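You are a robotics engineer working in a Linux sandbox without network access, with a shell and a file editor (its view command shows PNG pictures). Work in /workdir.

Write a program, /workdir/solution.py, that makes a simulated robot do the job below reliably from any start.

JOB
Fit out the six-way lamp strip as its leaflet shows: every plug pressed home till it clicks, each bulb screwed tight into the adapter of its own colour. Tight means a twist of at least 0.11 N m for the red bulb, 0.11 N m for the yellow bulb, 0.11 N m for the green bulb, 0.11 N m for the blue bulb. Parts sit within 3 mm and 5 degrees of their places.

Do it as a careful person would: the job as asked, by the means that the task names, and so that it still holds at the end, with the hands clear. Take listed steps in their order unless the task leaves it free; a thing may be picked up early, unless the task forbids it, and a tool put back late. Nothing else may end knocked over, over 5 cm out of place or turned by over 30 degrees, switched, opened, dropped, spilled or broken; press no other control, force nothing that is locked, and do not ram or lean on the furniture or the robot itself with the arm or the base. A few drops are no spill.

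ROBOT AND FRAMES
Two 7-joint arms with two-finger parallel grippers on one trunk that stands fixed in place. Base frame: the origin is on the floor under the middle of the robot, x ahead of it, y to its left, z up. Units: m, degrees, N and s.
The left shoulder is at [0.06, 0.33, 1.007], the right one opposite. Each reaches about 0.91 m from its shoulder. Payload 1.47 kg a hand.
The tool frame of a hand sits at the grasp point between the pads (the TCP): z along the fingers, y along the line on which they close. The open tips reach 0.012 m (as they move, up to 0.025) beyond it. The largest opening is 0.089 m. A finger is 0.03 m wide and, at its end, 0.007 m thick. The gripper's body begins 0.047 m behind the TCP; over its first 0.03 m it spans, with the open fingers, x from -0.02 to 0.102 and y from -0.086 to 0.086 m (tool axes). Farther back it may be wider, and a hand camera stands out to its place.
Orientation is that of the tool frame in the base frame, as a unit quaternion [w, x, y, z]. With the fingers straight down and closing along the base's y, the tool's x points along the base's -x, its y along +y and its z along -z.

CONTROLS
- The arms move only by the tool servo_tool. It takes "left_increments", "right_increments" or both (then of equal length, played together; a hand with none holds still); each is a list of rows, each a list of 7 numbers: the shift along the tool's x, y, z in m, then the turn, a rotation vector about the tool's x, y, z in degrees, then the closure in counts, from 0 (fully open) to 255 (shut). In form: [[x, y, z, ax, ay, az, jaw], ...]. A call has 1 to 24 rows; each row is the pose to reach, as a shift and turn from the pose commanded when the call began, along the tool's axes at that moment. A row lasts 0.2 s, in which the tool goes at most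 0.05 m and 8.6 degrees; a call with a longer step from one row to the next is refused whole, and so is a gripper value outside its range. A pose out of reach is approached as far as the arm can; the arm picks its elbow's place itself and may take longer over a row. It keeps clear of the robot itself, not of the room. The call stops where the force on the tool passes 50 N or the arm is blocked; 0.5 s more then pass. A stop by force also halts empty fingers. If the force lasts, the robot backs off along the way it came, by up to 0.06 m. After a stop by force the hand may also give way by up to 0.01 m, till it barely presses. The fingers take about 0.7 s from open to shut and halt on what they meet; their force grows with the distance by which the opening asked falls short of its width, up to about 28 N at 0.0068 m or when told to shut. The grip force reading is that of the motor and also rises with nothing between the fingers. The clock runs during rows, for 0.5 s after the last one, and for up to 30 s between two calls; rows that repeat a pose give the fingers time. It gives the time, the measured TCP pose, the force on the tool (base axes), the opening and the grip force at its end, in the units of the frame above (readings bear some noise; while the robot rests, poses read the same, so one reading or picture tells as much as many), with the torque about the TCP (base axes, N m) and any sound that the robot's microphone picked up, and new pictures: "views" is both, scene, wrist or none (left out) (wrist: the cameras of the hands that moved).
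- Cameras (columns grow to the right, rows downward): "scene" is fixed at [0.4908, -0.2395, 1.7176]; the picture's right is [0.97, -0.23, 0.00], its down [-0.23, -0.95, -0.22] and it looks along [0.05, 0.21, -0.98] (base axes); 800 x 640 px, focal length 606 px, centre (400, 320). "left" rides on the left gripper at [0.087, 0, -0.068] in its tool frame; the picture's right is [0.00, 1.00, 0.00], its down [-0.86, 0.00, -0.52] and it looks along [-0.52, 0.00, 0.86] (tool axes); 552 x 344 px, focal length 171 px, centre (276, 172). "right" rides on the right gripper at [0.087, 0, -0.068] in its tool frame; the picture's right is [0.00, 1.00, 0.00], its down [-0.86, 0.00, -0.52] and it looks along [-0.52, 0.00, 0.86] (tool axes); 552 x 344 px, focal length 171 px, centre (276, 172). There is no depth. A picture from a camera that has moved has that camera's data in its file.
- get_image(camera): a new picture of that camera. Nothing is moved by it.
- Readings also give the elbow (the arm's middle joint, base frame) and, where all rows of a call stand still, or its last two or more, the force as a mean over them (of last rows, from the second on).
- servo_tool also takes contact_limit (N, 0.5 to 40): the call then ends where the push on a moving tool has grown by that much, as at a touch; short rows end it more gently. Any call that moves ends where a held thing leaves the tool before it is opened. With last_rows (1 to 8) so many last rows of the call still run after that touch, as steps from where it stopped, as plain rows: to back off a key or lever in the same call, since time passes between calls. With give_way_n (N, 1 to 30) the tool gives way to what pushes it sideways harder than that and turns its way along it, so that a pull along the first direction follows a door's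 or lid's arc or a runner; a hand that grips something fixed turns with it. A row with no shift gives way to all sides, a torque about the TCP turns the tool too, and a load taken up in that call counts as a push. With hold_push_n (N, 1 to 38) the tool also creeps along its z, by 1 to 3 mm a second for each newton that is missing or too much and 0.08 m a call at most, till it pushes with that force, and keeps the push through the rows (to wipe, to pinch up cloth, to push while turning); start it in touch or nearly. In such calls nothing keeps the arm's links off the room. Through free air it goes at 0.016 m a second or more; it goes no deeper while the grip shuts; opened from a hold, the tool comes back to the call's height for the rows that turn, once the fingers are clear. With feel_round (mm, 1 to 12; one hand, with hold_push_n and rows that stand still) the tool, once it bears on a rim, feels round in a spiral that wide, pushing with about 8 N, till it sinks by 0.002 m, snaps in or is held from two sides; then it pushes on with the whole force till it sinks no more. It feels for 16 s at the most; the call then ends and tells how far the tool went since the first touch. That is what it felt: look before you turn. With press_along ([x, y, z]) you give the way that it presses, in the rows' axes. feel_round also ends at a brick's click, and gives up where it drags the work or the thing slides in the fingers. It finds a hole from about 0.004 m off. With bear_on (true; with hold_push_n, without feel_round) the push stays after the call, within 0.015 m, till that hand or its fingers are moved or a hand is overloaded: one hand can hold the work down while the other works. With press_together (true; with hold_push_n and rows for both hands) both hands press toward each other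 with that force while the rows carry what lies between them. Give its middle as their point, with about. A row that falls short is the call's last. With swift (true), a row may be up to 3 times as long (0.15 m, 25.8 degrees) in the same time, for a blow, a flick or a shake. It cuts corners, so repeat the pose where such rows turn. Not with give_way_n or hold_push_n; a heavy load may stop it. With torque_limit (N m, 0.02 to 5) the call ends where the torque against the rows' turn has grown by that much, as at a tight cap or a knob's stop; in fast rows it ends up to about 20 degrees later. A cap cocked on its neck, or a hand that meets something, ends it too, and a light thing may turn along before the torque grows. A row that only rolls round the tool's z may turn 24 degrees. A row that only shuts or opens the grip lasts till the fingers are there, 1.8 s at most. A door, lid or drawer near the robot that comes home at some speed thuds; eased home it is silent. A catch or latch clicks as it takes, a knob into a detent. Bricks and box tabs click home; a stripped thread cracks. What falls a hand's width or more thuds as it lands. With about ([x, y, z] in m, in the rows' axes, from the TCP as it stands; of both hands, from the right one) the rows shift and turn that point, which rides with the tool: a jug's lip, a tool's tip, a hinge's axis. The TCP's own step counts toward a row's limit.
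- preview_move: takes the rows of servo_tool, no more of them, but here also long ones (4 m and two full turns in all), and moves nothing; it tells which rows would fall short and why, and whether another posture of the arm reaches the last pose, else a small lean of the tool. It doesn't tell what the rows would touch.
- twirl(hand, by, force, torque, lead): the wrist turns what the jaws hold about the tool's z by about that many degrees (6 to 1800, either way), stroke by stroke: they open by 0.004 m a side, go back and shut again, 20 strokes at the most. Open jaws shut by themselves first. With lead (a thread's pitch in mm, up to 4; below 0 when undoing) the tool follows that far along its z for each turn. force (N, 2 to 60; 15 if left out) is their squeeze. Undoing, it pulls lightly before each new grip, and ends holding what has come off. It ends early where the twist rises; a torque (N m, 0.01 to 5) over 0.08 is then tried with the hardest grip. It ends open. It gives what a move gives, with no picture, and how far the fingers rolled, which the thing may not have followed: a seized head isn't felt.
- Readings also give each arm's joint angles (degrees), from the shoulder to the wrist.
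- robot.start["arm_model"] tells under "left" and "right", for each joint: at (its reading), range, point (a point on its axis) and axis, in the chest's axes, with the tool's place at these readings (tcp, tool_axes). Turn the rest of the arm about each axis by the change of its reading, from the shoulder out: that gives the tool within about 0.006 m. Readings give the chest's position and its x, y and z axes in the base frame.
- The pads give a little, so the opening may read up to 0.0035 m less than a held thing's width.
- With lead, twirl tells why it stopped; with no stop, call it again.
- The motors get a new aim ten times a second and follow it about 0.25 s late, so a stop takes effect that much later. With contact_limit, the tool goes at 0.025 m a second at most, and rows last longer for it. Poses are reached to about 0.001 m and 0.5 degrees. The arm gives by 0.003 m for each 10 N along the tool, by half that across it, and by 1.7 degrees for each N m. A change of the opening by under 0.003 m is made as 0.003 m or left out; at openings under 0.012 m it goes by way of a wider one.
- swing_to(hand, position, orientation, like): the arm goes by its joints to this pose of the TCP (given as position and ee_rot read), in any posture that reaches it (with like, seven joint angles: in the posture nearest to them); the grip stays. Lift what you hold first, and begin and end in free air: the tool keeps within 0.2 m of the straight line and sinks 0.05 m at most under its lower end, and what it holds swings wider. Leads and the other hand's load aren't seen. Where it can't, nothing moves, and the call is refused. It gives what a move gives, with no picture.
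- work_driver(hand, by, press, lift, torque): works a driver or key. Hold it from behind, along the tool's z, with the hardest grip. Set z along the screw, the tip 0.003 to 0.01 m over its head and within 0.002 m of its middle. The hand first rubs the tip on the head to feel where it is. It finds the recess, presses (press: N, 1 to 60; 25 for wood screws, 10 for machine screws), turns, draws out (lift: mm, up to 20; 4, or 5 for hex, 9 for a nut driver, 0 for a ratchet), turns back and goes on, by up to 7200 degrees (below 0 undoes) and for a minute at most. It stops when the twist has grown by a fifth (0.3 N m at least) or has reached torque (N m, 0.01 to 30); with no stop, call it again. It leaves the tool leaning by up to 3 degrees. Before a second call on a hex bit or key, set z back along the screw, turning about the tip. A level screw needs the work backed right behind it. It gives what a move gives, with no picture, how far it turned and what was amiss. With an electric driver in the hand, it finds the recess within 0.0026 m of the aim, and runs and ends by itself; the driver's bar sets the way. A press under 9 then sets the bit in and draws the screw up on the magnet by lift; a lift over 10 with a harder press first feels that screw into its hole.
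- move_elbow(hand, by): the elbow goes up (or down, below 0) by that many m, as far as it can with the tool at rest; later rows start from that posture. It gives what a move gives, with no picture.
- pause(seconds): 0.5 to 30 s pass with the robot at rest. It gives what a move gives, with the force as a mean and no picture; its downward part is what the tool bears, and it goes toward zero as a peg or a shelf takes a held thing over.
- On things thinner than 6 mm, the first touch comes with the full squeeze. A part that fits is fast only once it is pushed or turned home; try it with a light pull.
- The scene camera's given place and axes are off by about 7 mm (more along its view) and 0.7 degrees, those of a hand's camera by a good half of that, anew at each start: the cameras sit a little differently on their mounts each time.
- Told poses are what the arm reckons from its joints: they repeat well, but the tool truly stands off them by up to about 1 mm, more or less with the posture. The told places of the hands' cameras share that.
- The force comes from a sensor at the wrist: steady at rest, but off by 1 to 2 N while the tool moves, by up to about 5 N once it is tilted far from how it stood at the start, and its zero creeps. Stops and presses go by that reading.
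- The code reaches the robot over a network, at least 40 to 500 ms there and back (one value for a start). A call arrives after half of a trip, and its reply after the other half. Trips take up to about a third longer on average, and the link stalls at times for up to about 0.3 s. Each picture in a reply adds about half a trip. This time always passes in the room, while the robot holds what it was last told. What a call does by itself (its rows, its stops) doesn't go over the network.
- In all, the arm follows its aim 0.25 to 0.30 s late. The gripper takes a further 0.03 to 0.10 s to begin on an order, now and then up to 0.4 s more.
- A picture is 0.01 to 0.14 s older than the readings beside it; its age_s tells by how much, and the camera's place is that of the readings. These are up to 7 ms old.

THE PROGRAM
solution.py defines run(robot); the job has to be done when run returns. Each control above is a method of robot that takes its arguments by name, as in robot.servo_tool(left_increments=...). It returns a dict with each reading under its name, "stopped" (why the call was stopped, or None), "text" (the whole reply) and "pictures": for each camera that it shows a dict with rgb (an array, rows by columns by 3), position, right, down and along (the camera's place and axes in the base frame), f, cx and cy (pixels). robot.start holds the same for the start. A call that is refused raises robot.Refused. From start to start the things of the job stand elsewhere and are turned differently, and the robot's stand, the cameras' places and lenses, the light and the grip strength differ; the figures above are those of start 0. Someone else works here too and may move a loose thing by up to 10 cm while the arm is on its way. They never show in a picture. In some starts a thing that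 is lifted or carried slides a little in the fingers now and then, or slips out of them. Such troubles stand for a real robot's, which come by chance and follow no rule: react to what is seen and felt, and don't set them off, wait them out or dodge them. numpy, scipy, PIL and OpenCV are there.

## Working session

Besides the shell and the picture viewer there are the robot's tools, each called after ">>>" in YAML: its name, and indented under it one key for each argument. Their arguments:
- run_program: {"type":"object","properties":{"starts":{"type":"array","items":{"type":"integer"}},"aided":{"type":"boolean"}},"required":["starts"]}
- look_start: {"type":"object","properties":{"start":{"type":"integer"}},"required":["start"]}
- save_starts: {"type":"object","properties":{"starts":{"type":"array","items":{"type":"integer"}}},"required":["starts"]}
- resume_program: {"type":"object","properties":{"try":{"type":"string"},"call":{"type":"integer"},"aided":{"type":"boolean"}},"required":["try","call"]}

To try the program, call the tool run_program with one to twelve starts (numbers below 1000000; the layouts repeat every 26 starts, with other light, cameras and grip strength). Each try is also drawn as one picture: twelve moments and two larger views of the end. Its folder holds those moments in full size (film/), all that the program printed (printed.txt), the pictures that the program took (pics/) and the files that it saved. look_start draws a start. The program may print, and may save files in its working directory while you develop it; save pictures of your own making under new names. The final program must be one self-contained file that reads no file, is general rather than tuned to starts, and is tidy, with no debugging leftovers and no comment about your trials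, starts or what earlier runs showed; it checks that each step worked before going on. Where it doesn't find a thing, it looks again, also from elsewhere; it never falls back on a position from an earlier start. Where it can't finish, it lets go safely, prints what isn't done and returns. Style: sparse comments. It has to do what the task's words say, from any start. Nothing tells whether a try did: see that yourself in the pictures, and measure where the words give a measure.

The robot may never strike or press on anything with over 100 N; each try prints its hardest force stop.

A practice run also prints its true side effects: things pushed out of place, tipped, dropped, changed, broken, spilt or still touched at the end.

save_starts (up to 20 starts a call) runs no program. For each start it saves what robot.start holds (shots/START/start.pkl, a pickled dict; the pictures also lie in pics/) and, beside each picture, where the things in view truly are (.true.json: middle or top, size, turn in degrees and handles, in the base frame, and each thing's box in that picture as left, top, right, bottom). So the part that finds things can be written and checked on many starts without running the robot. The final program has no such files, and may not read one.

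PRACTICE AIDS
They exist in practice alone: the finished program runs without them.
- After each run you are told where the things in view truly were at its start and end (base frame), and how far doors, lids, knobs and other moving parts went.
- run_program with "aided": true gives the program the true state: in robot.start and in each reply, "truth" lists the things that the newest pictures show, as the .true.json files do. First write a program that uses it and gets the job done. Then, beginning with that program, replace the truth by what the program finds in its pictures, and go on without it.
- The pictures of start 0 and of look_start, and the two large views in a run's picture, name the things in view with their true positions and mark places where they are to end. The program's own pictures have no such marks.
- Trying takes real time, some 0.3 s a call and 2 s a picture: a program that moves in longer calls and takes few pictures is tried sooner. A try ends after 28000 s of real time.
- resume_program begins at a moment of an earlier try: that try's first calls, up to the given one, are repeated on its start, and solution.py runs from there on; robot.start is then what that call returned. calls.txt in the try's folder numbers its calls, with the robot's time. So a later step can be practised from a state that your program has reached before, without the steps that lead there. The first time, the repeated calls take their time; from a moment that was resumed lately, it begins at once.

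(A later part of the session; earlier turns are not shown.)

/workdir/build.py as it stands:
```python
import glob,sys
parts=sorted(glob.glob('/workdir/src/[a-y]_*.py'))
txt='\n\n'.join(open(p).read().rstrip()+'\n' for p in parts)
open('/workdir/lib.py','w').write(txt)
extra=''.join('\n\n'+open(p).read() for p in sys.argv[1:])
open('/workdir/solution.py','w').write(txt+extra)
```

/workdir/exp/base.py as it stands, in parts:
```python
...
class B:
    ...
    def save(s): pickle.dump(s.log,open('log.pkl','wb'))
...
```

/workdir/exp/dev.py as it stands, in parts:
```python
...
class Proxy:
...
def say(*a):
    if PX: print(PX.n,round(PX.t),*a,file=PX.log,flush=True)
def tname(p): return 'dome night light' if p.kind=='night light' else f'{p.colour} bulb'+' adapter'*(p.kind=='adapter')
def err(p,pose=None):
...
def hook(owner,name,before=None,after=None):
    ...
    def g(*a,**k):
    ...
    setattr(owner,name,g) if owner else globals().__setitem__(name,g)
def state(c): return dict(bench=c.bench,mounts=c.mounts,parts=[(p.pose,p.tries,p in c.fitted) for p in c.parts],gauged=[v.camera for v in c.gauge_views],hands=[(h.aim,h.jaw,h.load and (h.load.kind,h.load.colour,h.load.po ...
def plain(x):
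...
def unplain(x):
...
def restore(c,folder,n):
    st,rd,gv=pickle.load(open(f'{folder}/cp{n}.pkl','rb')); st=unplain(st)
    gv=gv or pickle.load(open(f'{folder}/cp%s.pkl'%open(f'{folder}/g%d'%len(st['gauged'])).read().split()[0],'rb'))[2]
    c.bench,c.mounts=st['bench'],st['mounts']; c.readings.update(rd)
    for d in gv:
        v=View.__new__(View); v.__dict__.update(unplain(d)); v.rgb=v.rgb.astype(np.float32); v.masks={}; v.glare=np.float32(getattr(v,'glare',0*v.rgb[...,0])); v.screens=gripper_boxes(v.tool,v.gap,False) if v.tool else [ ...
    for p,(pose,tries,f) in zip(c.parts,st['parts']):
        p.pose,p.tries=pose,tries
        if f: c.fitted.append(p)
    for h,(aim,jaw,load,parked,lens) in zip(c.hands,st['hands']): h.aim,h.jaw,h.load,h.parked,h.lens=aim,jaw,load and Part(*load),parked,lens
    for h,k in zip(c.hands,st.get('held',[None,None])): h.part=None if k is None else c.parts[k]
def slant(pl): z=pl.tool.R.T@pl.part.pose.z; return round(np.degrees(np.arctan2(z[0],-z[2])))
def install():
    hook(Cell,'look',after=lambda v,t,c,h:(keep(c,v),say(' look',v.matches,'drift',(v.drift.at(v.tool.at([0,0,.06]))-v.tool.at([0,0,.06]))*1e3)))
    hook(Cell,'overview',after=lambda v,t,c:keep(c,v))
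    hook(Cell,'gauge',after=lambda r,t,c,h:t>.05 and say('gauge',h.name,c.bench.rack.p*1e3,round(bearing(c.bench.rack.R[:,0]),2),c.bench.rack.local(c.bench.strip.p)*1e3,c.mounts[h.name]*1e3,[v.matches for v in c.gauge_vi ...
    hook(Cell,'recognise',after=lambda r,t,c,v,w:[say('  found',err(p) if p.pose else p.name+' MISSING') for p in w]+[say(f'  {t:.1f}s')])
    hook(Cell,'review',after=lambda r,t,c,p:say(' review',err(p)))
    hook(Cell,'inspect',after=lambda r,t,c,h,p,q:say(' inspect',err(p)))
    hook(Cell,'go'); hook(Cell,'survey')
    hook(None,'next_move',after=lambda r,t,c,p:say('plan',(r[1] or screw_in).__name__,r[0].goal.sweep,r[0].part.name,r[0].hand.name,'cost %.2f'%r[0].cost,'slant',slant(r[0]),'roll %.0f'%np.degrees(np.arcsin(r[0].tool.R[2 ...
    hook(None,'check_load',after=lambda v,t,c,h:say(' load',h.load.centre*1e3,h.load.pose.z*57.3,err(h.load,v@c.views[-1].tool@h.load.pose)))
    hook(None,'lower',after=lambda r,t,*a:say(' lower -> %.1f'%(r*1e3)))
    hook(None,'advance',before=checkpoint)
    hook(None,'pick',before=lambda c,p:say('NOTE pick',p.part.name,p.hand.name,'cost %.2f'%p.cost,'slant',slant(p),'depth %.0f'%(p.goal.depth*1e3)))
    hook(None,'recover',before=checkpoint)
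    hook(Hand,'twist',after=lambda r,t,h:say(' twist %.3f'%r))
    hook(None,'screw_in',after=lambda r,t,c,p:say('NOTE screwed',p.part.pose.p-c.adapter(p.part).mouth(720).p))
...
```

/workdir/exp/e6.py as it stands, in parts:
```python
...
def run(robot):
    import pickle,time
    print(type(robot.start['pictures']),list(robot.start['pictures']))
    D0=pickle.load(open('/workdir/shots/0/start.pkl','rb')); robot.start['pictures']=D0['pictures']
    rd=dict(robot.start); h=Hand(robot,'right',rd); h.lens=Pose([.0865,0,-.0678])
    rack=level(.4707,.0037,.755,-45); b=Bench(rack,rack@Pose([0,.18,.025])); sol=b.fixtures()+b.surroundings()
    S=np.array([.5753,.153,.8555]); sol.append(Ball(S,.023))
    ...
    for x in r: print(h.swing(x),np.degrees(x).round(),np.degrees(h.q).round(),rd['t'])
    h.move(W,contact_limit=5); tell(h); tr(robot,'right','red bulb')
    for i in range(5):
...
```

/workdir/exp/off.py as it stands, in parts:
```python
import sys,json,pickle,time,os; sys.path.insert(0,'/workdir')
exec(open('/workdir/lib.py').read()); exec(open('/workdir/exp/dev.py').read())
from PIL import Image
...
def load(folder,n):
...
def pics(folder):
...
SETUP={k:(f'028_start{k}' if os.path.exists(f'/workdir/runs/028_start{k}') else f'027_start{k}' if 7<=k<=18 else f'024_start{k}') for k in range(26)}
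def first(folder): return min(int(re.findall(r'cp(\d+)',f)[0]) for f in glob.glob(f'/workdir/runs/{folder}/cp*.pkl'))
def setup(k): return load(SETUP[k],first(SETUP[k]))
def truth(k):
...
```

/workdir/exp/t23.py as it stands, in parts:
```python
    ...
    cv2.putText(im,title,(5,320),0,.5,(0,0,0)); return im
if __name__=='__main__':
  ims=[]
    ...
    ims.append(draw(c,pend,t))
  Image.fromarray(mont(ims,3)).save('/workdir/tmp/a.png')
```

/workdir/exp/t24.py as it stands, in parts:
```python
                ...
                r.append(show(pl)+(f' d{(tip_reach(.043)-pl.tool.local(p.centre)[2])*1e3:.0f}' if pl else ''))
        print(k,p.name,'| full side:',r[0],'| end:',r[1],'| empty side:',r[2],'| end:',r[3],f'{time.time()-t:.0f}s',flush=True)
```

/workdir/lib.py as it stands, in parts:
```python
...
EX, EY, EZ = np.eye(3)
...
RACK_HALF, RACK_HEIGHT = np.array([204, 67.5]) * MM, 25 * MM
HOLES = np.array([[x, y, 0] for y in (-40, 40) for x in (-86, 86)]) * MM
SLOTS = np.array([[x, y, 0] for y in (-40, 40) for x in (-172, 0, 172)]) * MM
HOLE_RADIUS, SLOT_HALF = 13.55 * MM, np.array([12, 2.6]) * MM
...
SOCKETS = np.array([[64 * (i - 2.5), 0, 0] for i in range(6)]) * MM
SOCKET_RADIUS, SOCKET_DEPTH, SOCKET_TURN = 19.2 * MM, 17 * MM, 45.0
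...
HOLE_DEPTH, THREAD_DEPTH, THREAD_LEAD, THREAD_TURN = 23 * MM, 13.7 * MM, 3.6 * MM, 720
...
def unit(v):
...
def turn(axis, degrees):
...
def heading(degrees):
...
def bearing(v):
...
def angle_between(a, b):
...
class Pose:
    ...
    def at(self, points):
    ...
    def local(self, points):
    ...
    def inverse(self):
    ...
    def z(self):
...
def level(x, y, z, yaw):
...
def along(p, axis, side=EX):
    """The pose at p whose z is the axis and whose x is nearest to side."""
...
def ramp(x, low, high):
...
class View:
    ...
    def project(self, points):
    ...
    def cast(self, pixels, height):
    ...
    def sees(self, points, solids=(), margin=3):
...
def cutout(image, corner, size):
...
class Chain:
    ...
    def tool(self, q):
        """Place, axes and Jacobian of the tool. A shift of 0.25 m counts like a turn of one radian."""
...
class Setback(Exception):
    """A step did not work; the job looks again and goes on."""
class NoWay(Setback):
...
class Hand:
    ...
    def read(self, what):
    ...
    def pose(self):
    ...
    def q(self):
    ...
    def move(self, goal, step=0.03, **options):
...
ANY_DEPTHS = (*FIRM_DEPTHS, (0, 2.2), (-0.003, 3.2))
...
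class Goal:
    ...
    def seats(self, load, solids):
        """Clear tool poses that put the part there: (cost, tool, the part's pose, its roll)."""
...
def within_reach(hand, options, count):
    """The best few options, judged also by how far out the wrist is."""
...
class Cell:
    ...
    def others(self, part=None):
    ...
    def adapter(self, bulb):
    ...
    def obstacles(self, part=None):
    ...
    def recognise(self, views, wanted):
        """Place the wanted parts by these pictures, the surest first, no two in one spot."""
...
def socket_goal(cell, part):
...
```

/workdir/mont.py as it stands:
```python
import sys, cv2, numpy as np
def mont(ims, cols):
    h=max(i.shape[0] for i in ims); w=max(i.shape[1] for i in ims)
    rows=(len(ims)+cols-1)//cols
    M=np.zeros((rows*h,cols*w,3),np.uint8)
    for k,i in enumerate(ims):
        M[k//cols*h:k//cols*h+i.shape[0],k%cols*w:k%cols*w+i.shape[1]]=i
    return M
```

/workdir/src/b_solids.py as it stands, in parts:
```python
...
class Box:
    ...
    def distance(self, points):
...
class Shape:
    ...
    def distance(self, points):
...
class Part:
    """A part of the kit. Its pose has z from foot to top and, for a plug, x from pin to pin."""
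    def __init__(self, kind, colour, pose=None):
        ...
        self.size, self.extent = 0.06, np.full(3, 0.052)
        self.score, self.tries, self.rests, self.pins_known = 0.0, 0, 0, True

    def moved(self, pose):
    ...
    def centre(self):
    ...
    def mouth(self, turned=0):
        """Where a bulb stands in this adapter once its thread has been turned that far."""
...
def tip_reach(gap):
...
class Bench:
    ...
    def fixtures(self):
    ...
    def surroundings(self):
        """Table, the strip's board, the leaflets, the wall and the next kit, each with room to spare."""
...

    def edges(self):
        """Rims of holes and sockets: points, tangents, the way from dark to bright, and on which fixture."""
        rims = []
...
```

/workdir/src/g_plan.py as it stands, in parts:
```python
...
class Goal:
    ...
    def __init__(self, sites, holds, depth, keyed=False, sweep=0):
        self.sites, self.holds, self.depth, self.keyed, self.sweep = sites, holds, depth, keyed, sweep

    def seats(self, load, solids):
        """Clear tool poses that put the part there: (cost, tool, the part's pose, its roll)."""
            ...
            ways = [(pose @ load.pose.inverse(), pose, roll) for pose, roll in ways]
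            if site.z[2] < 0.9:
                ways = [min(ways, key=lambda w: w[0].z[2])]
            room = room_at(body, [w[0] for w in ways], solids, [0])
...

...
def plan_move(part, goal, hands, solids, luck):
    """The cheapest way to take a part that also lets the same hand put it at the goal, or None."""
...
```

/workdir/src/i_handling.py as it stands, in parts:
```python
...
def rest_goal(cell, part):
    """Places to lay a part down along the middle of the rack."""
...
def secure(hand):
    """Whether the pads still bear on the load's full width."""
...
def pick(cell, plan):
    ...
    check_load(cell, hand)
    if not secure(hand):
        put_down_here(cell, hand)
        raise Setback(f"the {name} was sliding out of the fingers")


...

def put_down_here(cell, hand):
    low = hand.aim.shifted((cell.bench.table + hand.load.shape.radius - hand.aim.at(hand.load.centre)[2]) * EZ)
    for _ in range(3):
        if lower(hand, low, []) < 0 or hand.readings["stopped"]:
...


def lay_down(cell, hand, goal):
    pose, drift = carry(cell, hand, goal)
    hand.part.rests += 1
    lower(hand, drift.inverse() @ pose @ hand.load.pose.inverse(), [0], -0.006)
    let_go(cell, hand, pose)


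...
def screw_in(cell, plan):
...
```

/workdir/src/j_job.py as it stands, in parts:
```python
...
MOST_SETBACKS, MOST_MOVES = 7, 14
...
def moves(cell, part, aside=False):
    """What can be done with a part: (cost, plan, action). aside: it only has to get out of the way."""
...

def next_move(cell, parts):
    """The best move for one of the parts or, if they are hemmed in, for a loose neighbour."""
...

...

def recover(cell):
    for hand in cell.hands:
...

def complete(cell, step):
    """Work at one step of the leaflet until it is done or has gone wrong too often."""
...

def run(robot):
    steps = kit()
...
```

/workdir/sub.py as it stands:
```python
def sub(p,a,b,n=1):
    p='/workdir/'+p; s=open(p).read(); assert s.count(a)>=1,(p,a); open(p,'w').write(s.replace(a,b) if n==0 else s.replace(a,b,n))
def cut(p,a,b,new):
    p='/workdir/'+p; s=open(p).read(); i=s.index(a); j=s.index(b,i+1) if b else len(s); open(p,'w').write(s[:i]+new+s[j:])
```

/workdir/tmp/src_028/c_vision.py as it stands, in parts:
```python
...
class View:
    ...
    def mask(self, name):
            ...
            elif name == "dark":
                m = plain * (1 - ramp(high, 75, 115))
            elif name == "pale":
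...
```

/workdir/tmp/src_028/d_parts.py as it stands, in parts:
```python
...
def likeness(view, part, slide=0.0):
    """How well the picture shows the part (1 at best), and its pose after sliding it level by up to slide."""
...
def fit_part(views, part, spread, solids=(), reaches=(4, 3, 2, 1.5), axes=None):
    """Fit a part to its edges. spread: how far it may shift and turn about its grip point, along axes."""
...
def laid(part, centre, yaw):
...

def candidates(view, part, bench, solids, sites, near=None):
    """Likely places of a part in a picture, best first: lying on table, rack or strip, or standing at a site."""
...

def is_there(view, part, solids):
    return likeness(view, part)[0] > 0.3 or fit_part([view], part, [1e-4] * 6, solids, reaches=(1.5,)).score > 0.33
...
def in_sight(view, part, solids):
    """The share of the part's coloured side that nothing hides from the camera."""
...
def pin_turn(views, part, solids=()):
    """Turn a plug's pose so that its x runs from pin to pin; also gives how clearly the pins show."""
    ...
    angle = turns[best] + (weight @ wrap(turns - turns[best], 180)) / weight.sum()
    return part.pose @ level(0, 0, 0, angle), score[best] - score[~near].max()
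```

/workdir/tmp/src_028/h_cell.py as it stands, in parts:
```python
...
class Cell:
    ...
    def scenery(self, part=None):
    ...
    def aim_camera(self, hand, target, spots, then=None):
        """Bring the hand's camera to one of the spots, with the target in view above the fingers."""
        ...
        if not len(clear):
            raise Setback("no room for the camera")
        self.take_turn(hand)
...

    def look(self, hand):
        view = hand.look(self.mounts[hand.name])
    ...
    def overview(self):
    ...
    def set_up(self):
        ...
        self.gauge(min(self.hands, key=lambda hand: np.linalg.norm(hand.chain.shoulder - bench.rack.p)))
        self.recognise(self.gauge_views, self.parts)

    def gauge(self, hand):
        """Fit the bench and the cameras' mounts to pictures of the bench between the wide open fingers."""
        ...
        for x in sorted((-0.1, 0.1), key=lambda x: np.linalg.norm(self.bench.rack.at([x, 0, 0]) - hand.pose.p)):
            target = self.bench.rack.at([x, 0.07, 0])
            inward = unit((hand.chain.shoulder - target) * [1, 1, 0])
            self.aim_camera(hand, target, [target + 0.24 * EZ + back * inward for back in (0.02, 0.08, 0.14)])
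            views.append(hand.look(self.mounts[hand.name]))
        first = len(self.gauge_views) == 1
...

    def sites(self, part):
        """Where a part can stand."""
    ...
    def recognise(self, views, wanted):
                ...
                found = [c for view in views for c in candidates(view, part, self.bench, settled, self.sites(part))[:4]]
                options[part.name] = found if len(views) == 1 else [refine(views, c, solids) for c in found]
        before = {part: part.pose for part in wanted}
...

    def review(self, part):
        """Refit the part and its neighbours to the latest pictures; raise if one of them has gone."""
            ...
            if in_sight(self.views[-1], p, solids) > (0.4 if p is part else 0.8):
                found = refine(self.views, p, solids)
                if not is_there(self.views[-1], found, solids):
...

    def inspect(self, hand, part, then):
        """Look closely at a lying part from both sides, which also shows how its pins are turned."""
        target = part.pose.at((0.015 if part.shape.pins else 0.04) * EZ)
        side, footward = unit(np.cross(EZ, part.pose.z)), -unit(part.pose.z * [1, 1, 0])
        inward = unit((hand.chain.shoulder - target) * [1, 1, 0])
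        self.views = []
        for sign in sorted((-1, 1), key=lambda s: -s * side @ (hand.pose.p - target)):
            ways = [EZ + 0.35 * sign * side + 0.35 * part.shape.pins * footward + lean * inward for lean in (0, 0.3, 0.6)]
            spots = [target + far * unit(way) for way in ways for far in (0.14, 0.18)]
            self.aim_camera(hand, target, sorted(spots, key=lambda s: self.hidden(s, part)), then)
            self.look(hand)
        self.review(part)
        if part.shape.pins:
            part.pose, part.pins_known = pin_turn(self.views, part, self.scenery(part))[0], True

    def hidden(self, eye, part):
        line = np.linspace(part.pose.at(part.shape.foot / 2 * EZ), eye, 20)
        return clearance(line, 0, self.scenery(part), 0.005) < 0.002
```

```bash
cd /workdir && cat > exp/t25.py <<'E'
# offline: recognise on set-up views for layouts; report errors
from off import *
import builtins
def views(k):
    c,steps=setup(k); 
    r=[r for r in pics(SETUP[k]) if r['cam']=='scene'][0]; c.gauge_views[0].glare=View(r['pic'],'scene').glare
    for v in c.gauge_views: v.glare=np.float32(v.glare)
    return c
def report(k,c,tag=''):
    T=truth(k); bad=[]
    for p in c.parts:
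        if not p.pose: bad.append(p.name+' MISSING'); continue
        m=p.pose.at(EZ*(p.shape.top+p.shape.foot)/2); t=min([t for t in T if t['name']==tname(p)],key=lambda t:np.linalg.norm(m-t['centre']))
        e=(m-t['centre'])*1e3; tl=angle_between(p.pose.z,EZ)
        if np.abs(e).max()>4 or abs(tl-t['tilt'])>10: bad.append(f"{p.name} {np.rint(e)} tilt {tl:.0f}/{t['tilt']}")
    print(k,tag,'; '.join(bad),flush=True)
if __name__=='__main__':
  for k in map(int,sys.argv[1:]):
    c=views(k)
    for p in c.parts: p.pose=None
    c.recognise(c.gauge_views,c.parts); report(k,c,'all  ')
    for p in c.parts: p.pose=None
    c.recognise(c.gauge_views[:1],c.parts); report(k,c,'scene')
E
cat > exp/t26.py <<'E'
from t25 import *
ims=[]
for k,name in ((16,'dome night light'),(18,'blue bulb adapter'),(25,'green bulb adapter'),(19,'blue bulb'),(22,'red bulb'),(9,'yellow bulb adapter')):
    c=views(k); ts=[t for t in truth(k) if t['name']==name]; t=max(ts,key=lambda t:min(np.linalg.norm(p.centre-t['centre']) for p in c.others()))
    print(k,c.bench.rack.local(t['centre'])*1e3)
    for v in c.gauge_views:
        px=v.project(np.array(t['centre'])); ims.append(cv2.resize(cutout(np.clip(v.rgb,0,255).astype(np.uint8),px.astype(int)-50,(100,100)),(250,250),interpolation=cv2.INTER_CUBIC))
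Image.fromarray(mont(ims,6)).save('/workdir/tmp/a.png')
E
export PYTHONPATH=$PYTHONPATH:exp OMP_NUM_THREADS=1 OPENBLAS_NUM_THREADS=1; python3 exp/t26.py
```

```text
16 [-238.3 -114.3   -0.1]
18 [201.2 -62.1  23.4]
25 [91.5 62.9 23.4]
19 [-85.3  40.2  18.1]
22 [ 85.5 -38.   18.7]
9 [-134.2  106.6   -2.2]
```

View /workdir/tmp/a.png

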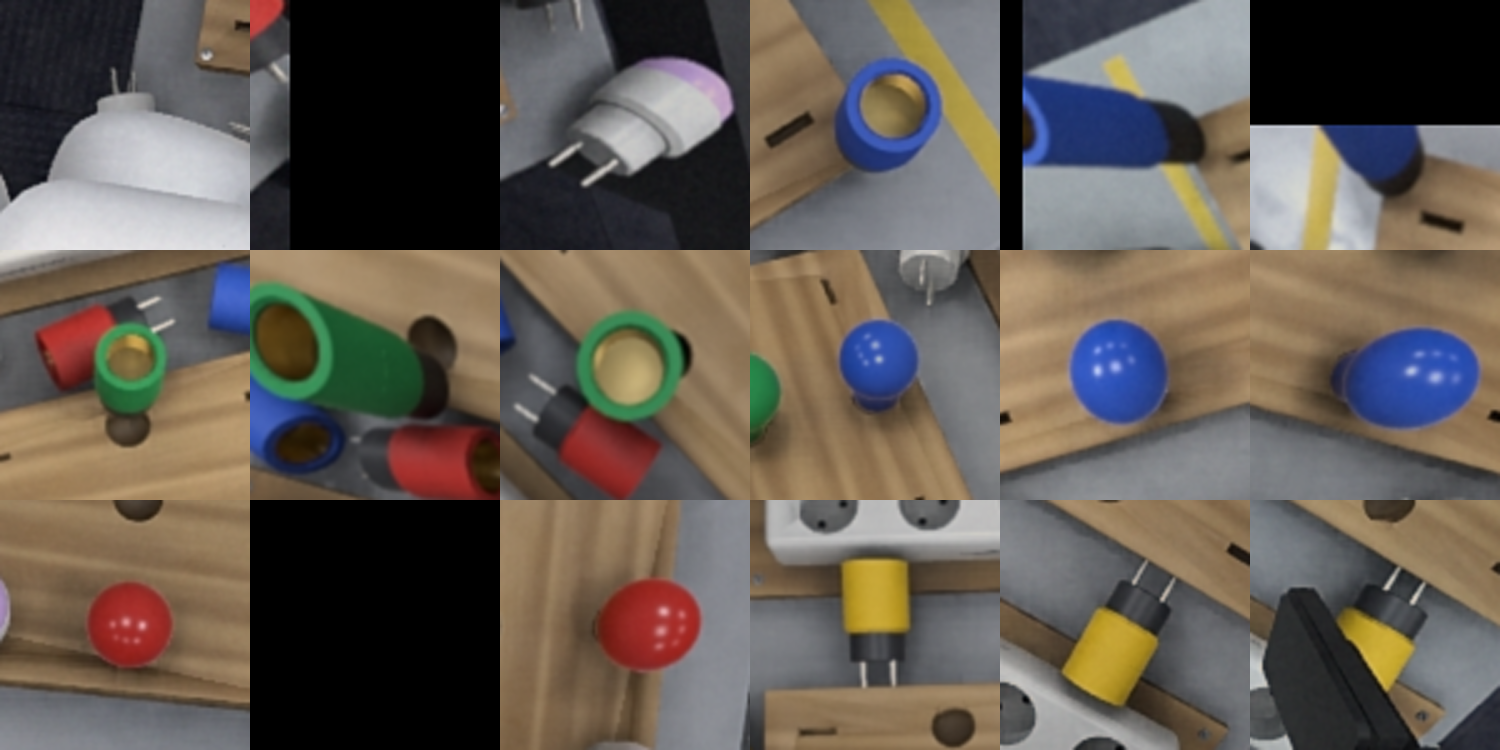

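```bash
cd /workdir
python3 - <<'E'
from sub import *
p='src/b_solids.py'
sub(p,'''    def edges(self):
        """Rims''','''    def burial(self, points):
        """How deep the deepest of the points lies within the table, the rack or the strip."""
        depth = self.table - points[:, 2]
        for box, frame, wells, radius in zip(self.fixtures(), (self.rack, self.strip), (HOLES, SOCKETS),
                                             (HOLE_RADIUS, SOCKET_RADIUS)):
            beside = np.linalg.norm(frame.local(points)[:, None, :2] - wells[:, :2], axis=2).min(1) - radius
            depth = np.maximum(depth, np.minimum(-box.distance(points), beside))
        return depth.max()

    def edges(self):
        """Rims''')
p='src/d_parts.py'
cut(p,'def candidates','def is_there','''def blobs(view, part, height):
    """Pixels amid patches of the part's colour that are large enough."""
    mask = (view.mask(part.colour) > 0.5).astype(np.uint8)
    cv2.drawContours(mask, cv2.findContours(mask, cv2.RETR_EXTERNAL, cv2.CHAIN_APPROX_SIMPLE)[0], -1, 1, -1)
    depth = cv2.distanceTransform(mask, cv2.DIST_L2, 5)
    for _ in range(14):
        _, inner, _, pixel = cv2.minMaxLoc(depth)
        scale = view.f / max(view.pose.local(view.cast(pixel, height))[2], 0.02)
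        cv2.circle(depth, pixel, int(min(max(1.6 * inner, 0.028 * scale), 200)), 0, -1)
        if inner >= 2 and inner / scale > (0.003 if part.colour == "lilac" else 0.011):
            yield pixel


def candidates(view, part, bench, solids, sites, near=None):
    """Likely places of a part in a picture, best first: lying or standing anywhere, or at one of the sites."""
    shape, guesses, solids = part.shape, [], [*bench.fixtures(), *solids]
    floors = ((bench.table, None), (bench.rack.p[2], solids[0]), (bench.strip.p[2], solids[1]))

    def possible(spot, holder=None, height=0):
        x, y, _ = bench.rack.local(spot)
        return (abs(x) < 0.42 and -0.16 < y < 0.27 and (near is None or np.linalg.norm((spot - near)[:2]) < 0.05)
                and min(s.distance(spot) for s in solids) > 0.006
                and (not holder or holder.distance(spot - height * EZ) < 0.01))

    for pixel, (floor, holder) in product(blobs(view, part, bench.table + shape.radius), floors):
        spot = view.cast(pixel, floor + shape.radius)
        if possible(spot, holder, shape.radius) and view.sees(spot[None] + shape.radius * EZ, solids)[0]:
            back = 0.015 if part.kind == "night light" else 0
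            tries = [likeness(view, laid(part, spot - back * heading(yaw), yaw), 0.014) for yaw in range(0, 360, 15)]
            scores = np.array([t[0] for t in tries])
            peaks = (scores >= np.roll(scores, 1)) & (scores > np.roll(scores, -1))
            guesses += [tries[i] for i in np.flatnonzero(peaks & (scores > max(0.3, scores.max() - 0.2)))]
        height = shape.top - 0.015
        spot = view.cast(pixel, floor + height)
        if possible(spot, holder, height) and (holder or not shape.pins):
            guesses.append(likeness(view, part.moved(Pose(spot - height * EZ)), 0.014))
    guesses += [likeness(view, part.moved(site), 0.002) for site in sites if possible(site.at(shape.grip * EZ))]
    guesses = [(score - misfit(part.moved(pose), bench) / 2, pose) for score, pose in guesses if score > 0.3]
    found = [refine([view], part.moved(pose), bench, solids) for _, pose in sorted(guesses, key=lambda g: -g[0])[:10]]
    return sorted(found, key=lambda p: -p.score)


def misfit(part, bench):
    return 0.3 * ramp(bench.burial(part.pose.at(part.shape.points[::2, ::4].reshape(-1, 3))), 0.003, 0.012)


def refine(views, part, bench, solids):
    """Fit a resting part to several pictures and judge how well they bear it out."""
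    axis = EZ if part.upright else laid(part, part.centre, bearing(part.pose.z)).pose.z
    rested = part.moved(along(part.centre - part.shape.grip * axis, axis, part.pose.R[:, 0]))
    shift, yaw = ([0.004, 0.004, 0.0002], 1e-4) if part.upright else ([0.02, 0.02, 0.002], 0.5)
    best = fit_part(views, rested, [*shift, 0.012, 0.012, yaw], solids)
    if best.score < 0.6:
        leaning = fit_part(views, part, [0.01, 0.01, 0.01, 0.2, 0.2, yaw], solids, (6, 4, 3, 2, 1.5))
        if leaning.score - 3 * misfit(leaning, bench) > best.score + 0.15:
            best = leaning
    looks = [likeness(view, best)[0] for view in views if in_sight(view, best, solids) > 0.5]
    best.score = 0.65 * np.mean(looks or [0.3]) + 0.35 * best.score - misfit(best, bench)
    return best


''')
p='src/h_cell.py'
sub(p,'[refine(views, c, solids) for c in found]','[refine(views, c, self.bench, solids) for c in found]')
sub(p,'refine(self.views, p, solids)','refine(self.views, p, self.bench, solids)')
E
python3 build.py exp/dev.py; export PYTHONPATH=$PYTHONPATH:exp OMP_NUM_THREADS=1 OPENBLAS_NUM_THREADS=1; (timeout 570 python3 exp/t25.py 9 18 19 0 1 2 3 4 5 6 7 8 10 > tmp/f1.txt 2>&1 &  timeout 570 python3 exp/t25.py 22 25 16 11 12 13 14 15 17 20 21 23 24 > tmp/f2.txt 2>&1; wait); cat tmp/f1.txt tmp/f2.txt | awk 'NF>2'; cat tmp/f?.txt | wc -l
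```

```text
9 all   red adapter [ 14. -36.   1.] tilt 90/90; yellow adapter [-0. -0.  0.] tilt 90/76
9 scene yellow adapter [ 1.  0. -3.] tilt 90/76
19 scene night light [  9. -21.  23.] tilt 90/90; yellow adapter [-1.  4. -7.] tilt 91/97
0 scene yellow bulb [-0.  2. -5.] tilt 78/77
2 scene night light [-0.  1.  0.] tilt 90/73; green adapter [-3. -5. -3.] tilt 90/76; green bulb [-1.  3. -5.] tilt 0/0
3 scene green adapter [-29.  25.   5.] tilt 98/90; green bulb [-0.  2. -5.] tilt 0/0
4 all   red bulb [-1. -0. -2.] tilt 79/89
4 scene red bulb [-0.  0. -4.] tilt 78/89
8 scene yellow bulb [ 1.  1. -5.] tilt 0/0
22 scene red bulb [-1. -1. -6.] tilt 0/0
25 scene red adapter [-38.  23.  -1.] tilt 90/89
16 all   night light MISSING
16 scene night light MISSING; red adapter [11. -1. -0.] tilt 90/90; blue bulb [ 2. -1. -5.] tilt 0/0
11 scene yellow adapter [ 1.  1. -5.] tilt 90/96; blue adapter [ 2.  1. -8.] tilt 91/98
12 all   red bulb [ 0. -1. -5.] tilt 78/89; yellow bulb [-1.  1. -4.] tilt 0/0; green bulb [-2. -1. -3.] tilt 78/89
12 scene red bulb [ 0. -1. -5.] tilt 78/89; yellow bulb [-1.  2. -6.] tilt 0/0; green bulb [-3. -0. -5.] tilt 78/89
13 all   red bulb [ 2. -1. -3.] tilt 78/90
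13 scene red bulb [ 2. -0. -4.] tilt 78/90
15 all   green bulb [ -8. -21.  17.] tilt 0/78
17 all   yellow bulb [-1. -0. -2.] tilt 78/89
17 scene yellow bulb [-1.  1. -3.] tilt 78/89; blue bulb [-0.  1. -5.] tilt 0/0
23 all   yellow bulb [ 0. -0. -1.] tilt 78/89
23 scene yellow bulb [ 1. -1. -4.] tilt 78/89
24 all   yellow bulb [ 0.  0. -3.] tilt 78/89
24 scene yellow bulb [ 1.  0. -4.] tilt 78/89; green bulb [ 1.  1. -5.] tilt 0/0
52
```

```bash
cd /workdir && cat > exp/t27.py <<'E'
from t25 import *
ims=[]
for k,name in ((9,'red adapter'),(3,'green adapter'),(25,'red adapter'),(19,'night light'),(15,'green bulb'),(16,'red adapter')):
    c=views(k); p=next(p for p in c.parts if p.name==name); V=c.gauge_views if k in(9,15) else c.gauge_views[:1]
    C=[x for v in V for x in candidates(v,p,c.bench,[],c.sites(p))[:4]]; C=sorted([refine(V,x,c.bench,c.bench.fixtures()) for x in C],key=lambda x:-x.score)
    print(k,name)
    for x in C[:5]: print('   ',c.bench.rack.local(x.centre)*1e3,x.pose.z*57,'%.2f'%x.score,'mis %.2f'%misfit(x,c.bench),['%.2f/%.1f'%(likeness(v,x)[0],in_sight(v,x,c.bench.fixtures())) for v in V])
    v=V[0]; px=v.project(C[0].centre).astype(int)-40
    ims.append(cv2.resize(cutout(np.clip(v.rgb,0,255).astype(np.uint8),px,(80,80)),(240,240),interpolation=cv2.INTER_CUBIC)); ims.append(cv2.resize(cutout(np.uint8(255*np.dstack([v.mask('dark'),v.mask(p.colour),v.mask('pale')])),px,(80,80)),(240,240)))
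Image.fromarray(mont(ims,6)).save('/workdir/tmp/a.png')
E
export PYTHONPATH=$PYTHONPATH:exp OMP_NUM_THREADS=1 OPENBLAS_NUM_THREADS=1; python3 exp/t27.py
```

```text
9 red adapter
    [-184.3 -112.9   -3.1] [-21.5  52.8   0.3] 0.50 mis 0.00 ['0.64/1.0', '0.34/0.6', '-0.31/0.5']
    [-22.1 -93.8  -2.5] [20.1 53.4 -0. ] 0.43 mis 0.00 ['0.51/1.0', '-0.38/0.0', '0.48/1.0']
    [-20.1 -95.4   0.6] [-22.1 -52.6   0.1] 0.42 mis 0.00 ['0.55/1.0', '-0.38/0.0', '0.47/1.0']
    [-182.8 -112.3   -2.9] [ 21.9 -52.6   0. ] 0.39 mis 0.00 ['0.78/1.0', '0.49/0.6', '-0.35/0.5']
    [-19.6 -92.   -4.7] [-24.8  51.3  -0. ] 0.32 mis 0.16 ['0.55/1.0', '-0.38/0.0', '0.51/0.9']
3 green adapter
    [ 20.  108.7  -0.4] [ 43.7 -35.7  -8.3] 0.79 mis 0.00 ['0.81/1.0']
    [ 18.3 110.1  -4.9] [-43.1  37.3   0.1] 0.78 mis 0.00 ['0.81/1.0']
    [-90.6 -41.1  20.6] [31.8 47.3  0. ] 0.49 mis 0.00 ['0.60/1.0']
    [-84.2 -38.   20.5] [-36.5  43.8  -0. ] 0.45 mis 0.00 ['0.53/1.0']
25 red adapter
    [-25.2 109.1  -4.3] [-16.8  54.5  -0.1] 0.49 mis 0.00 ['0.59/1.0']
    [70.5 97.1 -4.7] [-46.3  33.2   0.2] 0.46 mis 0.00 ['0.40/1.0']
    [-23.8 107.5  -4.4] [  6.6 -56.6   0. ] 0.43 mis 0.00 ['0.53/1.0']
    [72.2 97.6 -4.7] [ 45.7 -34.    0.1] 0.40 mis 0.00 ['0.42/1.0']
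19 night light
    [-236.2   52.    -1.3] [45.7 34.   0. ] 0.75 mis 0.00 ['0.68/1.0']
    [-214.2   44.2   22.5] [45.8 34.   0.1] 0.72 mis 0.00 ['0.67/1.0']
    [-196.3  114.7   -1.1] [-19.6  53.5   0.2] 0.59 mis 0.00 ['0.47/1.0']
15 green bulb
    [91.2 91.  -0.3] [-34.7 -43.7  11.6] 0.61 mis 0.00 ['0.70/1.0', '0.68/1.0', '0.71/1.0']
    [91.3 90.9 -0.5] [-34.9 -43.6  11.6] 0.61 mis 0.00 ['0.69/1.0', '0.67/1.0', '0.71/1.0']
    [91.6 91.3 -0.9] [ -3.6 -55.7  11.7] 0.61 mis 0.00 ['0.68/1.0', '0.66/1.0', '0.74/1.0']
    [-138.6 -104.6   28.5] [ 0.  0. 57.] 0.60 mis 0.00 ['0.75/1.0', '-0.50/0.0', '-0.36/0.2']
    [91.6 91.2 -1. ] [ -4.3 -55.6  11.6] 0.60 mis 0.00 ['0.69/1.0', '0.66/1.0', '0.74/1.0']
16 red adapter
    [-114.1 -103.6   -4.1] [-14.8 -55.1  -0. ] 0.53 mis 0.00 ['0.57/1.0']
    [   6.9 -117.9   -4.4] [55.4 13.4  0. ] 0.53 mis 0.00 ['0.69/1.0']
    [   7.  -117.2   -4.4] [ 45.5 -34.4  -0. ] 0.52 mis 0.00 ['0.66/1.0']
    [  -3.4 -111.2   -4.7] [-47.8  31.1  -0.3] 0.51 mis 0.00 ['0.54/1.0']
```

View /workdir/tmp/a.png

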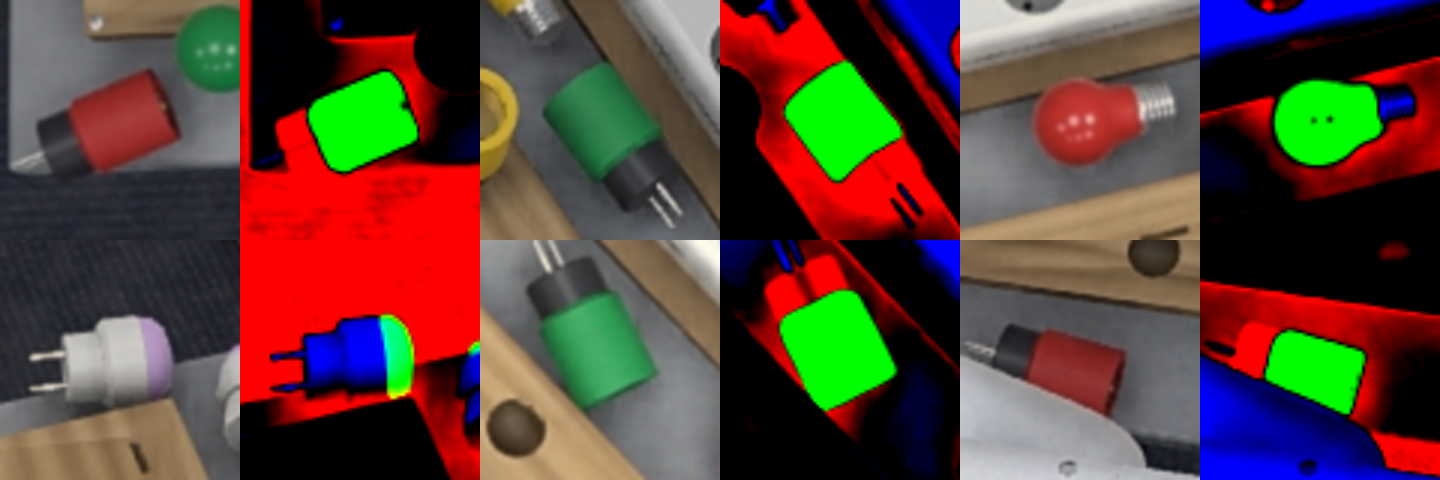

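```bash
cd /workdir && python3 - <<'E'
from sub import *
p='src/c_vision.py'
sub(p,'m = plain * (1 - ramp(high, 75, 115))','m = plain * (1 - ramp(high, 60, 105))')
p='src/d_parts.py'
sub(p,'''    found = [refine([view], part.moved(pose), bench, solids) for _, pose in sorted(guesses, key=lambda g: -g[0])[:10]]
    return sorted(found, key=lambda p: -p.score)
''','''    guesses = distinct([part.moved(pose) for _, pose in sorted(guesses, key=lambda g: -g[0])], 5)[:12]
    return distinct(sorted((refine([view], guess, bench, solids) for guess in guesses), key=lambda p: -p.score), 3)[:6]


def distinct(parts, per_spot):
    """The first few at each spot, leaving out repeats."""
    kept = []
    for part in parts:
        near = [p for p in kept if np.linalg.norm(p.centre - part.centre) < 0.035]
        if len(near) < per_spot and not any(same_place(p.pose, part.pose) for p in near):
            kept.append(part)
    return kept


def same_place(first, second):
    return np.linalg.norm(first.p - second.p) < 0.006 and first.z @ second.z > 0.98
''')
sub(p,'''    looks = [likeness(view, best)[0] for view in views if in_sight(view, best, solids) > 0.5]
    best.score = 0.65 * np.mean(looks or [0.3]) + 0.35 * best.score - misfit(best, bench)
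''','''    weights = [ramp(in_sight(view, best, solids), 0.5, 0.9) for view in views]
    looks = np.average([0.3, *(likeness(view, best)[0] for view in views)], weights=[0.02, *weights])
    best.score = 0.65 * looks + 0.35 * best.score - misfit(best, bench)
    if best.shape.pins and not best.upright:
        best.score += 0.2 * (pin_turn(views, best, solids)[1] - 0.3)
''')
sub(p,'''level(0, 0, 0, angle), score[best] - score[~near].max()''','''level(0, 0, 0, angle), score[best]''')
p='src/b_solids.py'
sub(p,'''        self.score, self.tries, self.rests, self.pins_known = 0.0, 0, 0, True
''','''        self.score, self.tries, self.rests = 0.0, 0, 0
        self.inspected = self.pins_known = False
''')
p='src/h_cell.py'
cut(p,'    def sites(self','    def review(self','''    def keyed_sites(self):
        """Places where a plug's pins can only stand one way."""
        return ([self.bench.rack @ Pose(p) for p in SLOTS]
                + [self.bench.strip @ level(*(p - depth * EZ), SOCKET_TURN) for p in SOCKETS for depth in (0.004, SOCKET_DEPTH)])

    def sites(self, part):
        """Places made for a part to stand in."""
        if part.shape.pins:
            return self.keyed_sites() + [self.bench.rack @ Pose(p) for p in HOLES]
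        return ([self.bench.rack @ Pose(p - HOLE_DEPTH * EZ) for p in HOLES]
                + [p.mouth(turned) for p in self.fitted if p.kind == "adapter" for turned in (0, 360, THREAD_TURN)])

    def recognise(self, views, wanted, near=None):
        """Place the wanted parts by these pictures, the surest first, no two in one spot."""
        settled = [p for p in self.others() if p not in wanted]
        solids, options = self.bench.fixtures() + settled, {}
        for part in wanted:
            if part.name not in options:
                options[part.name] = [c for v in views for c in candidates(v, part, self.bench, settled, self.sites(part), near)]
            options[part.name] += [part] * bool(part.pose)
        found = [refine(views, c, self.bench, solids) for guesses in options.values() for c in distinct(guesses, 9)]
        before = {part: part.pose for part in wanted}
        for part in wanted:
            part.pose = None
        for best in sorted(found, key=lambda c: -c.score):
            free = [p for p in wanted if p.name == best.name and not p.pose]
            if free and best.score > 0.45 and all(np.linalg.norm(p.centre - best.centre) > 0.033 for p in self.others()):
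                part = min(free, key=lambda p: np.linalg.norm(before[p].p - best.pose.p) if before[p] else 1)
                self.settle(part, best.pose, before[part])

    def settle(self, part, pose, before):
        """Take a new pose for the part, keeping what is still known of its pins."""
        keyed = [site for site in self.keyed_sites() if same_place(site, pose)]
        if not (before and same_place(before, pose)):
            part.inspected = part.pins_known = False
        if keyed or part.pins_known:
            pose, part.pins_known = along(pose.p, pose.z, (keyed[0] if keyed else before).R[:, 0]), True
        part.pose = pose

    def survey(self):
        """Find all loose parts anew."""
        self.views = []
        self.recognise([self.overview()], [p for p in self.parts if p not in self.fitted])
        self.search()

    def search(self):
        """Look for missing parts with the hands' cameras."""
        for x, y in ((-0.2, -0.05), (0.2, -0.05), (0.17, 0.15), (-0.17, 0.15)):
            missing = [p for p in self.parts if not p.pose]
            target = self.bench.rack.at([x, y, 0])
            hand = min(self.hands, key=lambda hand: np.linalg.norm(hand.chain.shoulder - target))
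            if missing:
                self.gauge(hand)
                with suppress(NoWay):
                    self.look_down(hand, target)
                    self.recognise([self.look(hand)], missing)

''')
sub(p,'''            target = self.bench.rack.at([x, 0.07, 0])
            inward = unit((hand.chain.shoulder - target) * [1, 1, 0])
            self.aim_camera(hand, target, [target + 0.24 * EZ + back * inward for back in (0.02, 0.08, 0.14)])
''','''            self.look_down(hand, self.bench.rack.at([x, 0.07, 0]))
''')
sub(p,'''    def look(self, hand):''','''    def look_down(self, hand, target):
        inward = unit((hand.chain.shoulder - target) * [1, 1, 0])
        self.aim_camera(hand, target, [target + 0.24 * EZ + back * inward for back in (0.02, 0.08, 0.14)])

    def look(self, hand):''')
sub(p,'raise Setback("no room for the camera")','raise NoWay("no room for the camera")')
sub(p,'''        self.recognise(self.gauge_views, self.parts)
''','''        self.recognise(self.gauge_views, self.parts)
        self.search()
''')
cut(p,'    def inspect(self','    def hidden','''    def inspect(self, hand, part, then):
        """Look closely at a part from two sides, which for a lying plug also shows how its pins are turned."""
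        target = part.pose.at((0.015 if part.shape.pins else 0.04) * EZ)
        inward = unit((hand.chain.shoulder - target) * [1, 1, 0])
        footward = inward if part.upright else -unit(part.pose.z * [1, 1, 0])
        side = np.cross(EZ, footward)
        self.views = []
        for sign in sorted((-1, 1), key=lambda s: -s * side @ (hand.pose.p - target)):
            ways = [EZ + 0.35 * sign * side + 0.35 * part.shape.pins * footward + lean * inward for lean in (0, 0.3, 0.6)]
            spots = [target + (far + 0.03 * part.upright) * unit(way) for way in ways for far in (0.14, 0.18)]
            self.aim_camera(hand, target, sorted(spots, key=lambda s: self.hidden(s, part)), then)
            self.look(hand)
        expected = part.pose
        self.recognise(self.views, [part], part.centre)
        if not part.pose:
            raise Setback(f"the {part.name} is not where it was")
        self.review(part)
        part.inspected = np.linalg.norm(part.pose.p - expected.p) < 0.025
        if part.shape.pins and not part.upright:
            part.pose, part.pins_known = pin_turn(self.views, part, self.scenery(part))[0], True

''')
p='src/i_handling.py'
sub(p,'''    hand.part.rests += 1
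''','''    hand.part.rests, hand.part.inspected = hand.part.rests + 1, False
''')
sub(p,'''def put_down_here(cell, hand):
''','''def put_down_here(cell, hand):
    hand.part.inspected = False
''')
sub(p,'''    if not secure(hand):
        put_down_here''','''    if not (plan.goal.lying or secure(hand)):
        put_down_here''')
p='src/g_plan.py'
sub(p,'''self.keyed, self.sweep = sites, holds, depth, keyed, sweep
''','''self.keyed, self.sweep = sites, holds, depth, keyed, sweep
        self.lying = any(site.z[2] < 0.9 for site in sites)
''')
sub(p,'            if site.z[2] < 0.9:\n','            if self.lying:\n')
p='src/j_job.py'
cut(p,'def next_move','def recover','''def next_move(cell, parts, aside):
    """The best move for one of the parts or, if they are hemmed in, for a loose neighbour."""
    found = []
    for part in sorted(parts, key=lambda p: not p.upright):
        if all(move[0] > 2.8 for move in found):
            found += [(cost + part.tries, *move) for cost, *move in moves(cell, part, aside)]
    loose = [p for p in cell.others() if p not in cell.fitted + parts]
    for gap, k in sorted((min(np.linalg.norm(p.centre - q.centre) for q in parts), k) for k, p in enumerate(loose)):
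        if not found and gap < 0.13:
            found = moves(cell, loose[k], aside=True)
    if not found:
        raise Setback("no way to take the " + " or the ".join(p.name for p in parts))
    return min(found, key=lambda move: move[0])[1:]


def advance(cell, parts, aside):
    plan, action = next_move(cell, parts, aside)
    part = plan.part
    try:
        cell.gauge(plan.hand)
        if not part.inspected:
            cell.inspect(plan.hand, part, plan.posture)
            found = part.inspected and moves(cell, part, aside or part not in parts)
            if not found:
                return
            plan, action = min(found, key=lambda move: move[0])[1:]
            cell.gauge(plan.hand)
        if action:
            pick(cell, plan)
            action(cell, plan.hand, plan.goal)
        else:
            screw_in(cell, plan)
    except Setback:
        part.tries += 1
        raise


def boxed_in(cell):
    """The parts lying before the strip that will be hard to take once it is full."""
    plugs = [Part("adapter", "", cell.bench.strip @ Pose(p - SOCKET_DEPTH * EZ)) for p in SOCKETS]
    full = plugs + [Part("bulb", "", plugs[p.sockets[0]].mouth()) for p in cell.parts if p.kind == "bulb"]
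    stuck = [p for p in cell.others() if not p.upright and cell.bench.rack.local(p.centre)[1] > RACK_HALF[1]]

    def comes_free(part):
        solids = cell.bench.fixtures() + cell.bench.surroundings() + full + [p for p in stuck if p is not part]
        plan = plan_move(part, rest_goal(cell, part), cell.hands, solids, lambda: 0)
        return plan and plan.cost < 4.5

    while free := next(filter(comes_free, stuck), None):
        stuck.remove(free)
    return stuck


''')
cut(p,'def complete','def run(','''def complete(cell, to_do, size, aside=False):
    """Work on the parts that to_do gives until there are none or it has gone wrong too often."""
    setbacks, unsure = 0, False
    for _ in range(MOST_MOVES * size):
        try:
            if unsure:
                recover(cell)
            pending, unsure = to_do(), False
            if not pending:
                return True
            if not any(p.pose for p in pending):
                raise Setback("not found: " + ", ".join(p.name for p in pending))
            advance(cell, [p for p in pending if p.pose], aside)
        except Setback as setback:
            print(setback)
            setbacks, unsure = setbacks + 1, True
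            if setbacks > (2 if aside else MOST_SETBACKS + size):
                break
    return False


def work(cell, steps):
    if not (cell.fitted or complete(cell, lambda: boxed_in(cell), 1, aside=True)):
        recover(cell)
    return all(complete(cell, lambda: [p for p in step if p not in cell.fitted], len(step)) for step in steps)


''')
s=open('/workdir/exp/dev.py').read()
s=s.replace("after=lambda r,t,c,v,w:[say(","after=lambda r,t,c,v,w,*a:[say(").replace("after=lambda r,t,c,p:say('plan'","after=lambda r,t,c,p,a:say('plan'")
s=s.replace("held=[h.part and","flags=[(p.inspected,p.pins_known,p.rests) for p in c.parts],held=[h.part and")
s=s.replace("    for h,(aim,jaw","    for p,f in zip(c.parts,st.get('flags',[])): p.inspected,p.pins_known,p.rests=f\n    for h,(aim,jaw")
s=s.replace("'cost %.2f'%p.cost,'slant',slant(p),'depth %.0f'%(p.goal.depth*1e3)))","'cost %.2f'%p.cost,hold(p),'->%.0f'%(p.goal.depth*1e3)))\n    hook(None,'boxed_in',after=lambda r,t,c:say('NOTE boxed',[p.name for p in r],f'{t:.0f}s'))")
s=s.replace("def install():","def hold(pl): l=pl.part.moved(pl.tool.inverse()@pl.part.pose); return ('END' if l.endwise else f'sl{slant(pl)} d{(tip_reach(2*l.shape.radius)-l.centre[2])*1e3:.0f}')+f' op{pl.opening*1e3:.0f}'\ndef install():")
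open('/workdir/exp/dev.py','w').write(s)
E
python3 build.py exp/dev.py; export PYTHONPATH=$PYTHONPATH:exp OMP_NUM_THREADS=1 OPENBLAS_NUM_THREADS=1; time (timeout 570 python3 exp/t25.py 9 18 19 0 1 2 3 4 5 6 7 8 10 > tmp/f1.txt 2>&1 &  timeout 570 python3 exp/t25.py 22 25 16 11 12 13 14 15 17 20 21 23 24 > tmp/f2.txt 2>&1; wait); cat tmp/f1.txt tmp/f2.txt | awk 'NF>2' | grep -E "MISS|[0-9][0-9]\. |[0-9][0-9]\.\]|Error|File"; cat tmp/f?.txt | wc -l
```

```text
19 scene night light [  9. -20.  22.] tilt 90/90; yellow adapter [-2.  4. -7.] tilt 91/97
16 all   night light MISSING; blue bulb [ 1. -0. -5.] tilt 0/0
16 scene night light MISSING; red adapter [11. -1.  0.] tilt 90/90; blue bulb [ 2. -1. -5.] tilt 0/0
52
real	4m17.599s
user	8m27.808s
sys	0m0.504s
```

```bash
cd /workdir && python3 - <<'E'
from sub import *
p='src/d_parts.py'
sub(p,'''    def possible(spot, holder=None, height=0):''','''    def possible(spot, holder=None, height=0):''')
sub(p,'(not holder or holder.distance(spot - height * EZ) < 0.01))','(not holder or holder.distance(spot - height * EZ) < 0.004))')
E
python3 build.py exp/dev.py; mkdir -p tmp/rc; cat > exp/t21.py <<'E'
# offline: play the whole sequence
from t25 import *
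def start(k):
    c=views(k); f=f'/workdir/tmp/rc/{k}.pkl'
    if not os.path.exists(f):
        for p in c.parts: p.pose=None
        c.recognise(c.gauge_views,c.parts); report(k,c); pickle.dump([(plain(p.pose),p.pins_known) for p in c.parts],open(f,'wb'))
    for p,(pose,kn) in zip(c.parts,pickle.load(open(f,'rb'))): p.pose,p.pins_known=unplain(pose),kn
    return c
if __name__=='__main__':
  for k in map(int,sys.argv[1:]):
    c=start(k); P=c.parts; steps=[None,P[:2],P[2:6]]+[[p] for p in P[6:]]; out=[]; t=time.time()
    for h in c.hands: h.parked=False
    for p in c.parts:
        if not p.pose: p.pose=socket_goal(c,p).sites[0]; c.fitted.append(p)
    for step in steps:
        for _ in range(16):
            pend=boxed_in(c) if step is None else [p for p in step if p not in c.fitted and p.pose]
            if not pend: break
            try: pl,a=next_move(c,pend,step is None)
            except Setback as e:
                out.append(f'!!NOWAY {[p.name for p in pend]}')
                if step is None: break
                pickle.dump((plain(state(c)),[c.parts.index(p) for p in pend]),open(f'/workdir/tmp/nw/{k}_{c.parts.index(pend[0])}.pkl','wb'))
                for p in pend:
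                    p.pose=socket_goal(c,p).sites[0] if p.shape.pins else c.adapter(p).mouth(720); c.fitted.append(p)
                break
            p=pl.part; hd=hold(pl).split(); p.rests+=a is lay_down; p.pins_known|=not p.upright; nm=''.join(w[0] for w in p.name.split())
            if a is None: c.fitted.append(p); p.pose=c.adapter(p).mouth(720); tag=f'S{pl.goal.sweep}'
            else:
                s=pl.goal.seats(p.moved(pl.tool.inverse()@p.pose),c.obstacles(p)); s=within_reach(pl.hand,s,30)
                p.pose=min(s,key=lambda s:s[0]+np.linalg.norm(s[2].p-p.pose.p))[2]; tag={plug_in:'P',stand_up:'U',lay_down:'L'}[a]+('*' if p not in pend or step is None else '')
                if a is lay_down: tag+='E' if hd[0]=='END' else hd[1]
                if a is plug_in: c.fitted.append(p)
            out.append(f'{nm}:{tag}{pl.hand.name[0]}{pl.cost:.0f}'+('!' if pl.cost>6 else ''))
        else: out.append('!!LOOP')
    print(k,' '.join(out),f'{time.time()-t:.0f}s',flush=True)
E
rm tmp/nw/*; cat > seq.sh <<'E'
#!/bin/bash
export PYTHONPATH=$PYTHONPATH:exp OMP_NUM_THREADS=1 OPENBLAS_NUM_THREADS=1
A=(); B=(); i=0; for k in "$@"; do if (( i++ % 2 )); then B+=($k); else A+=($k); fi; done
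python3 exp/t21.py "${A[@]}" > tmp/f1.txt 2>&1 & python3 exp/t21.py "${B[@]}" > tmp/f2.txt 2>&1; wait
cat tmp/f1.txt tmp/f2.txt | grep -E "s$|Error|File" | sort -n | sed -E 's/ [a-z]+:(P|S[0-9]+)[lr][0-2]//g; s/ [a-z]+:U[lr][0-3]//g'
E
chmod +x seq.sh; ./seq.sh $(seq 0 25)
```

```text
Still running in the background as job /tmp/bash_jobs.1000/daf5bce47d91 (pid 5972).
```

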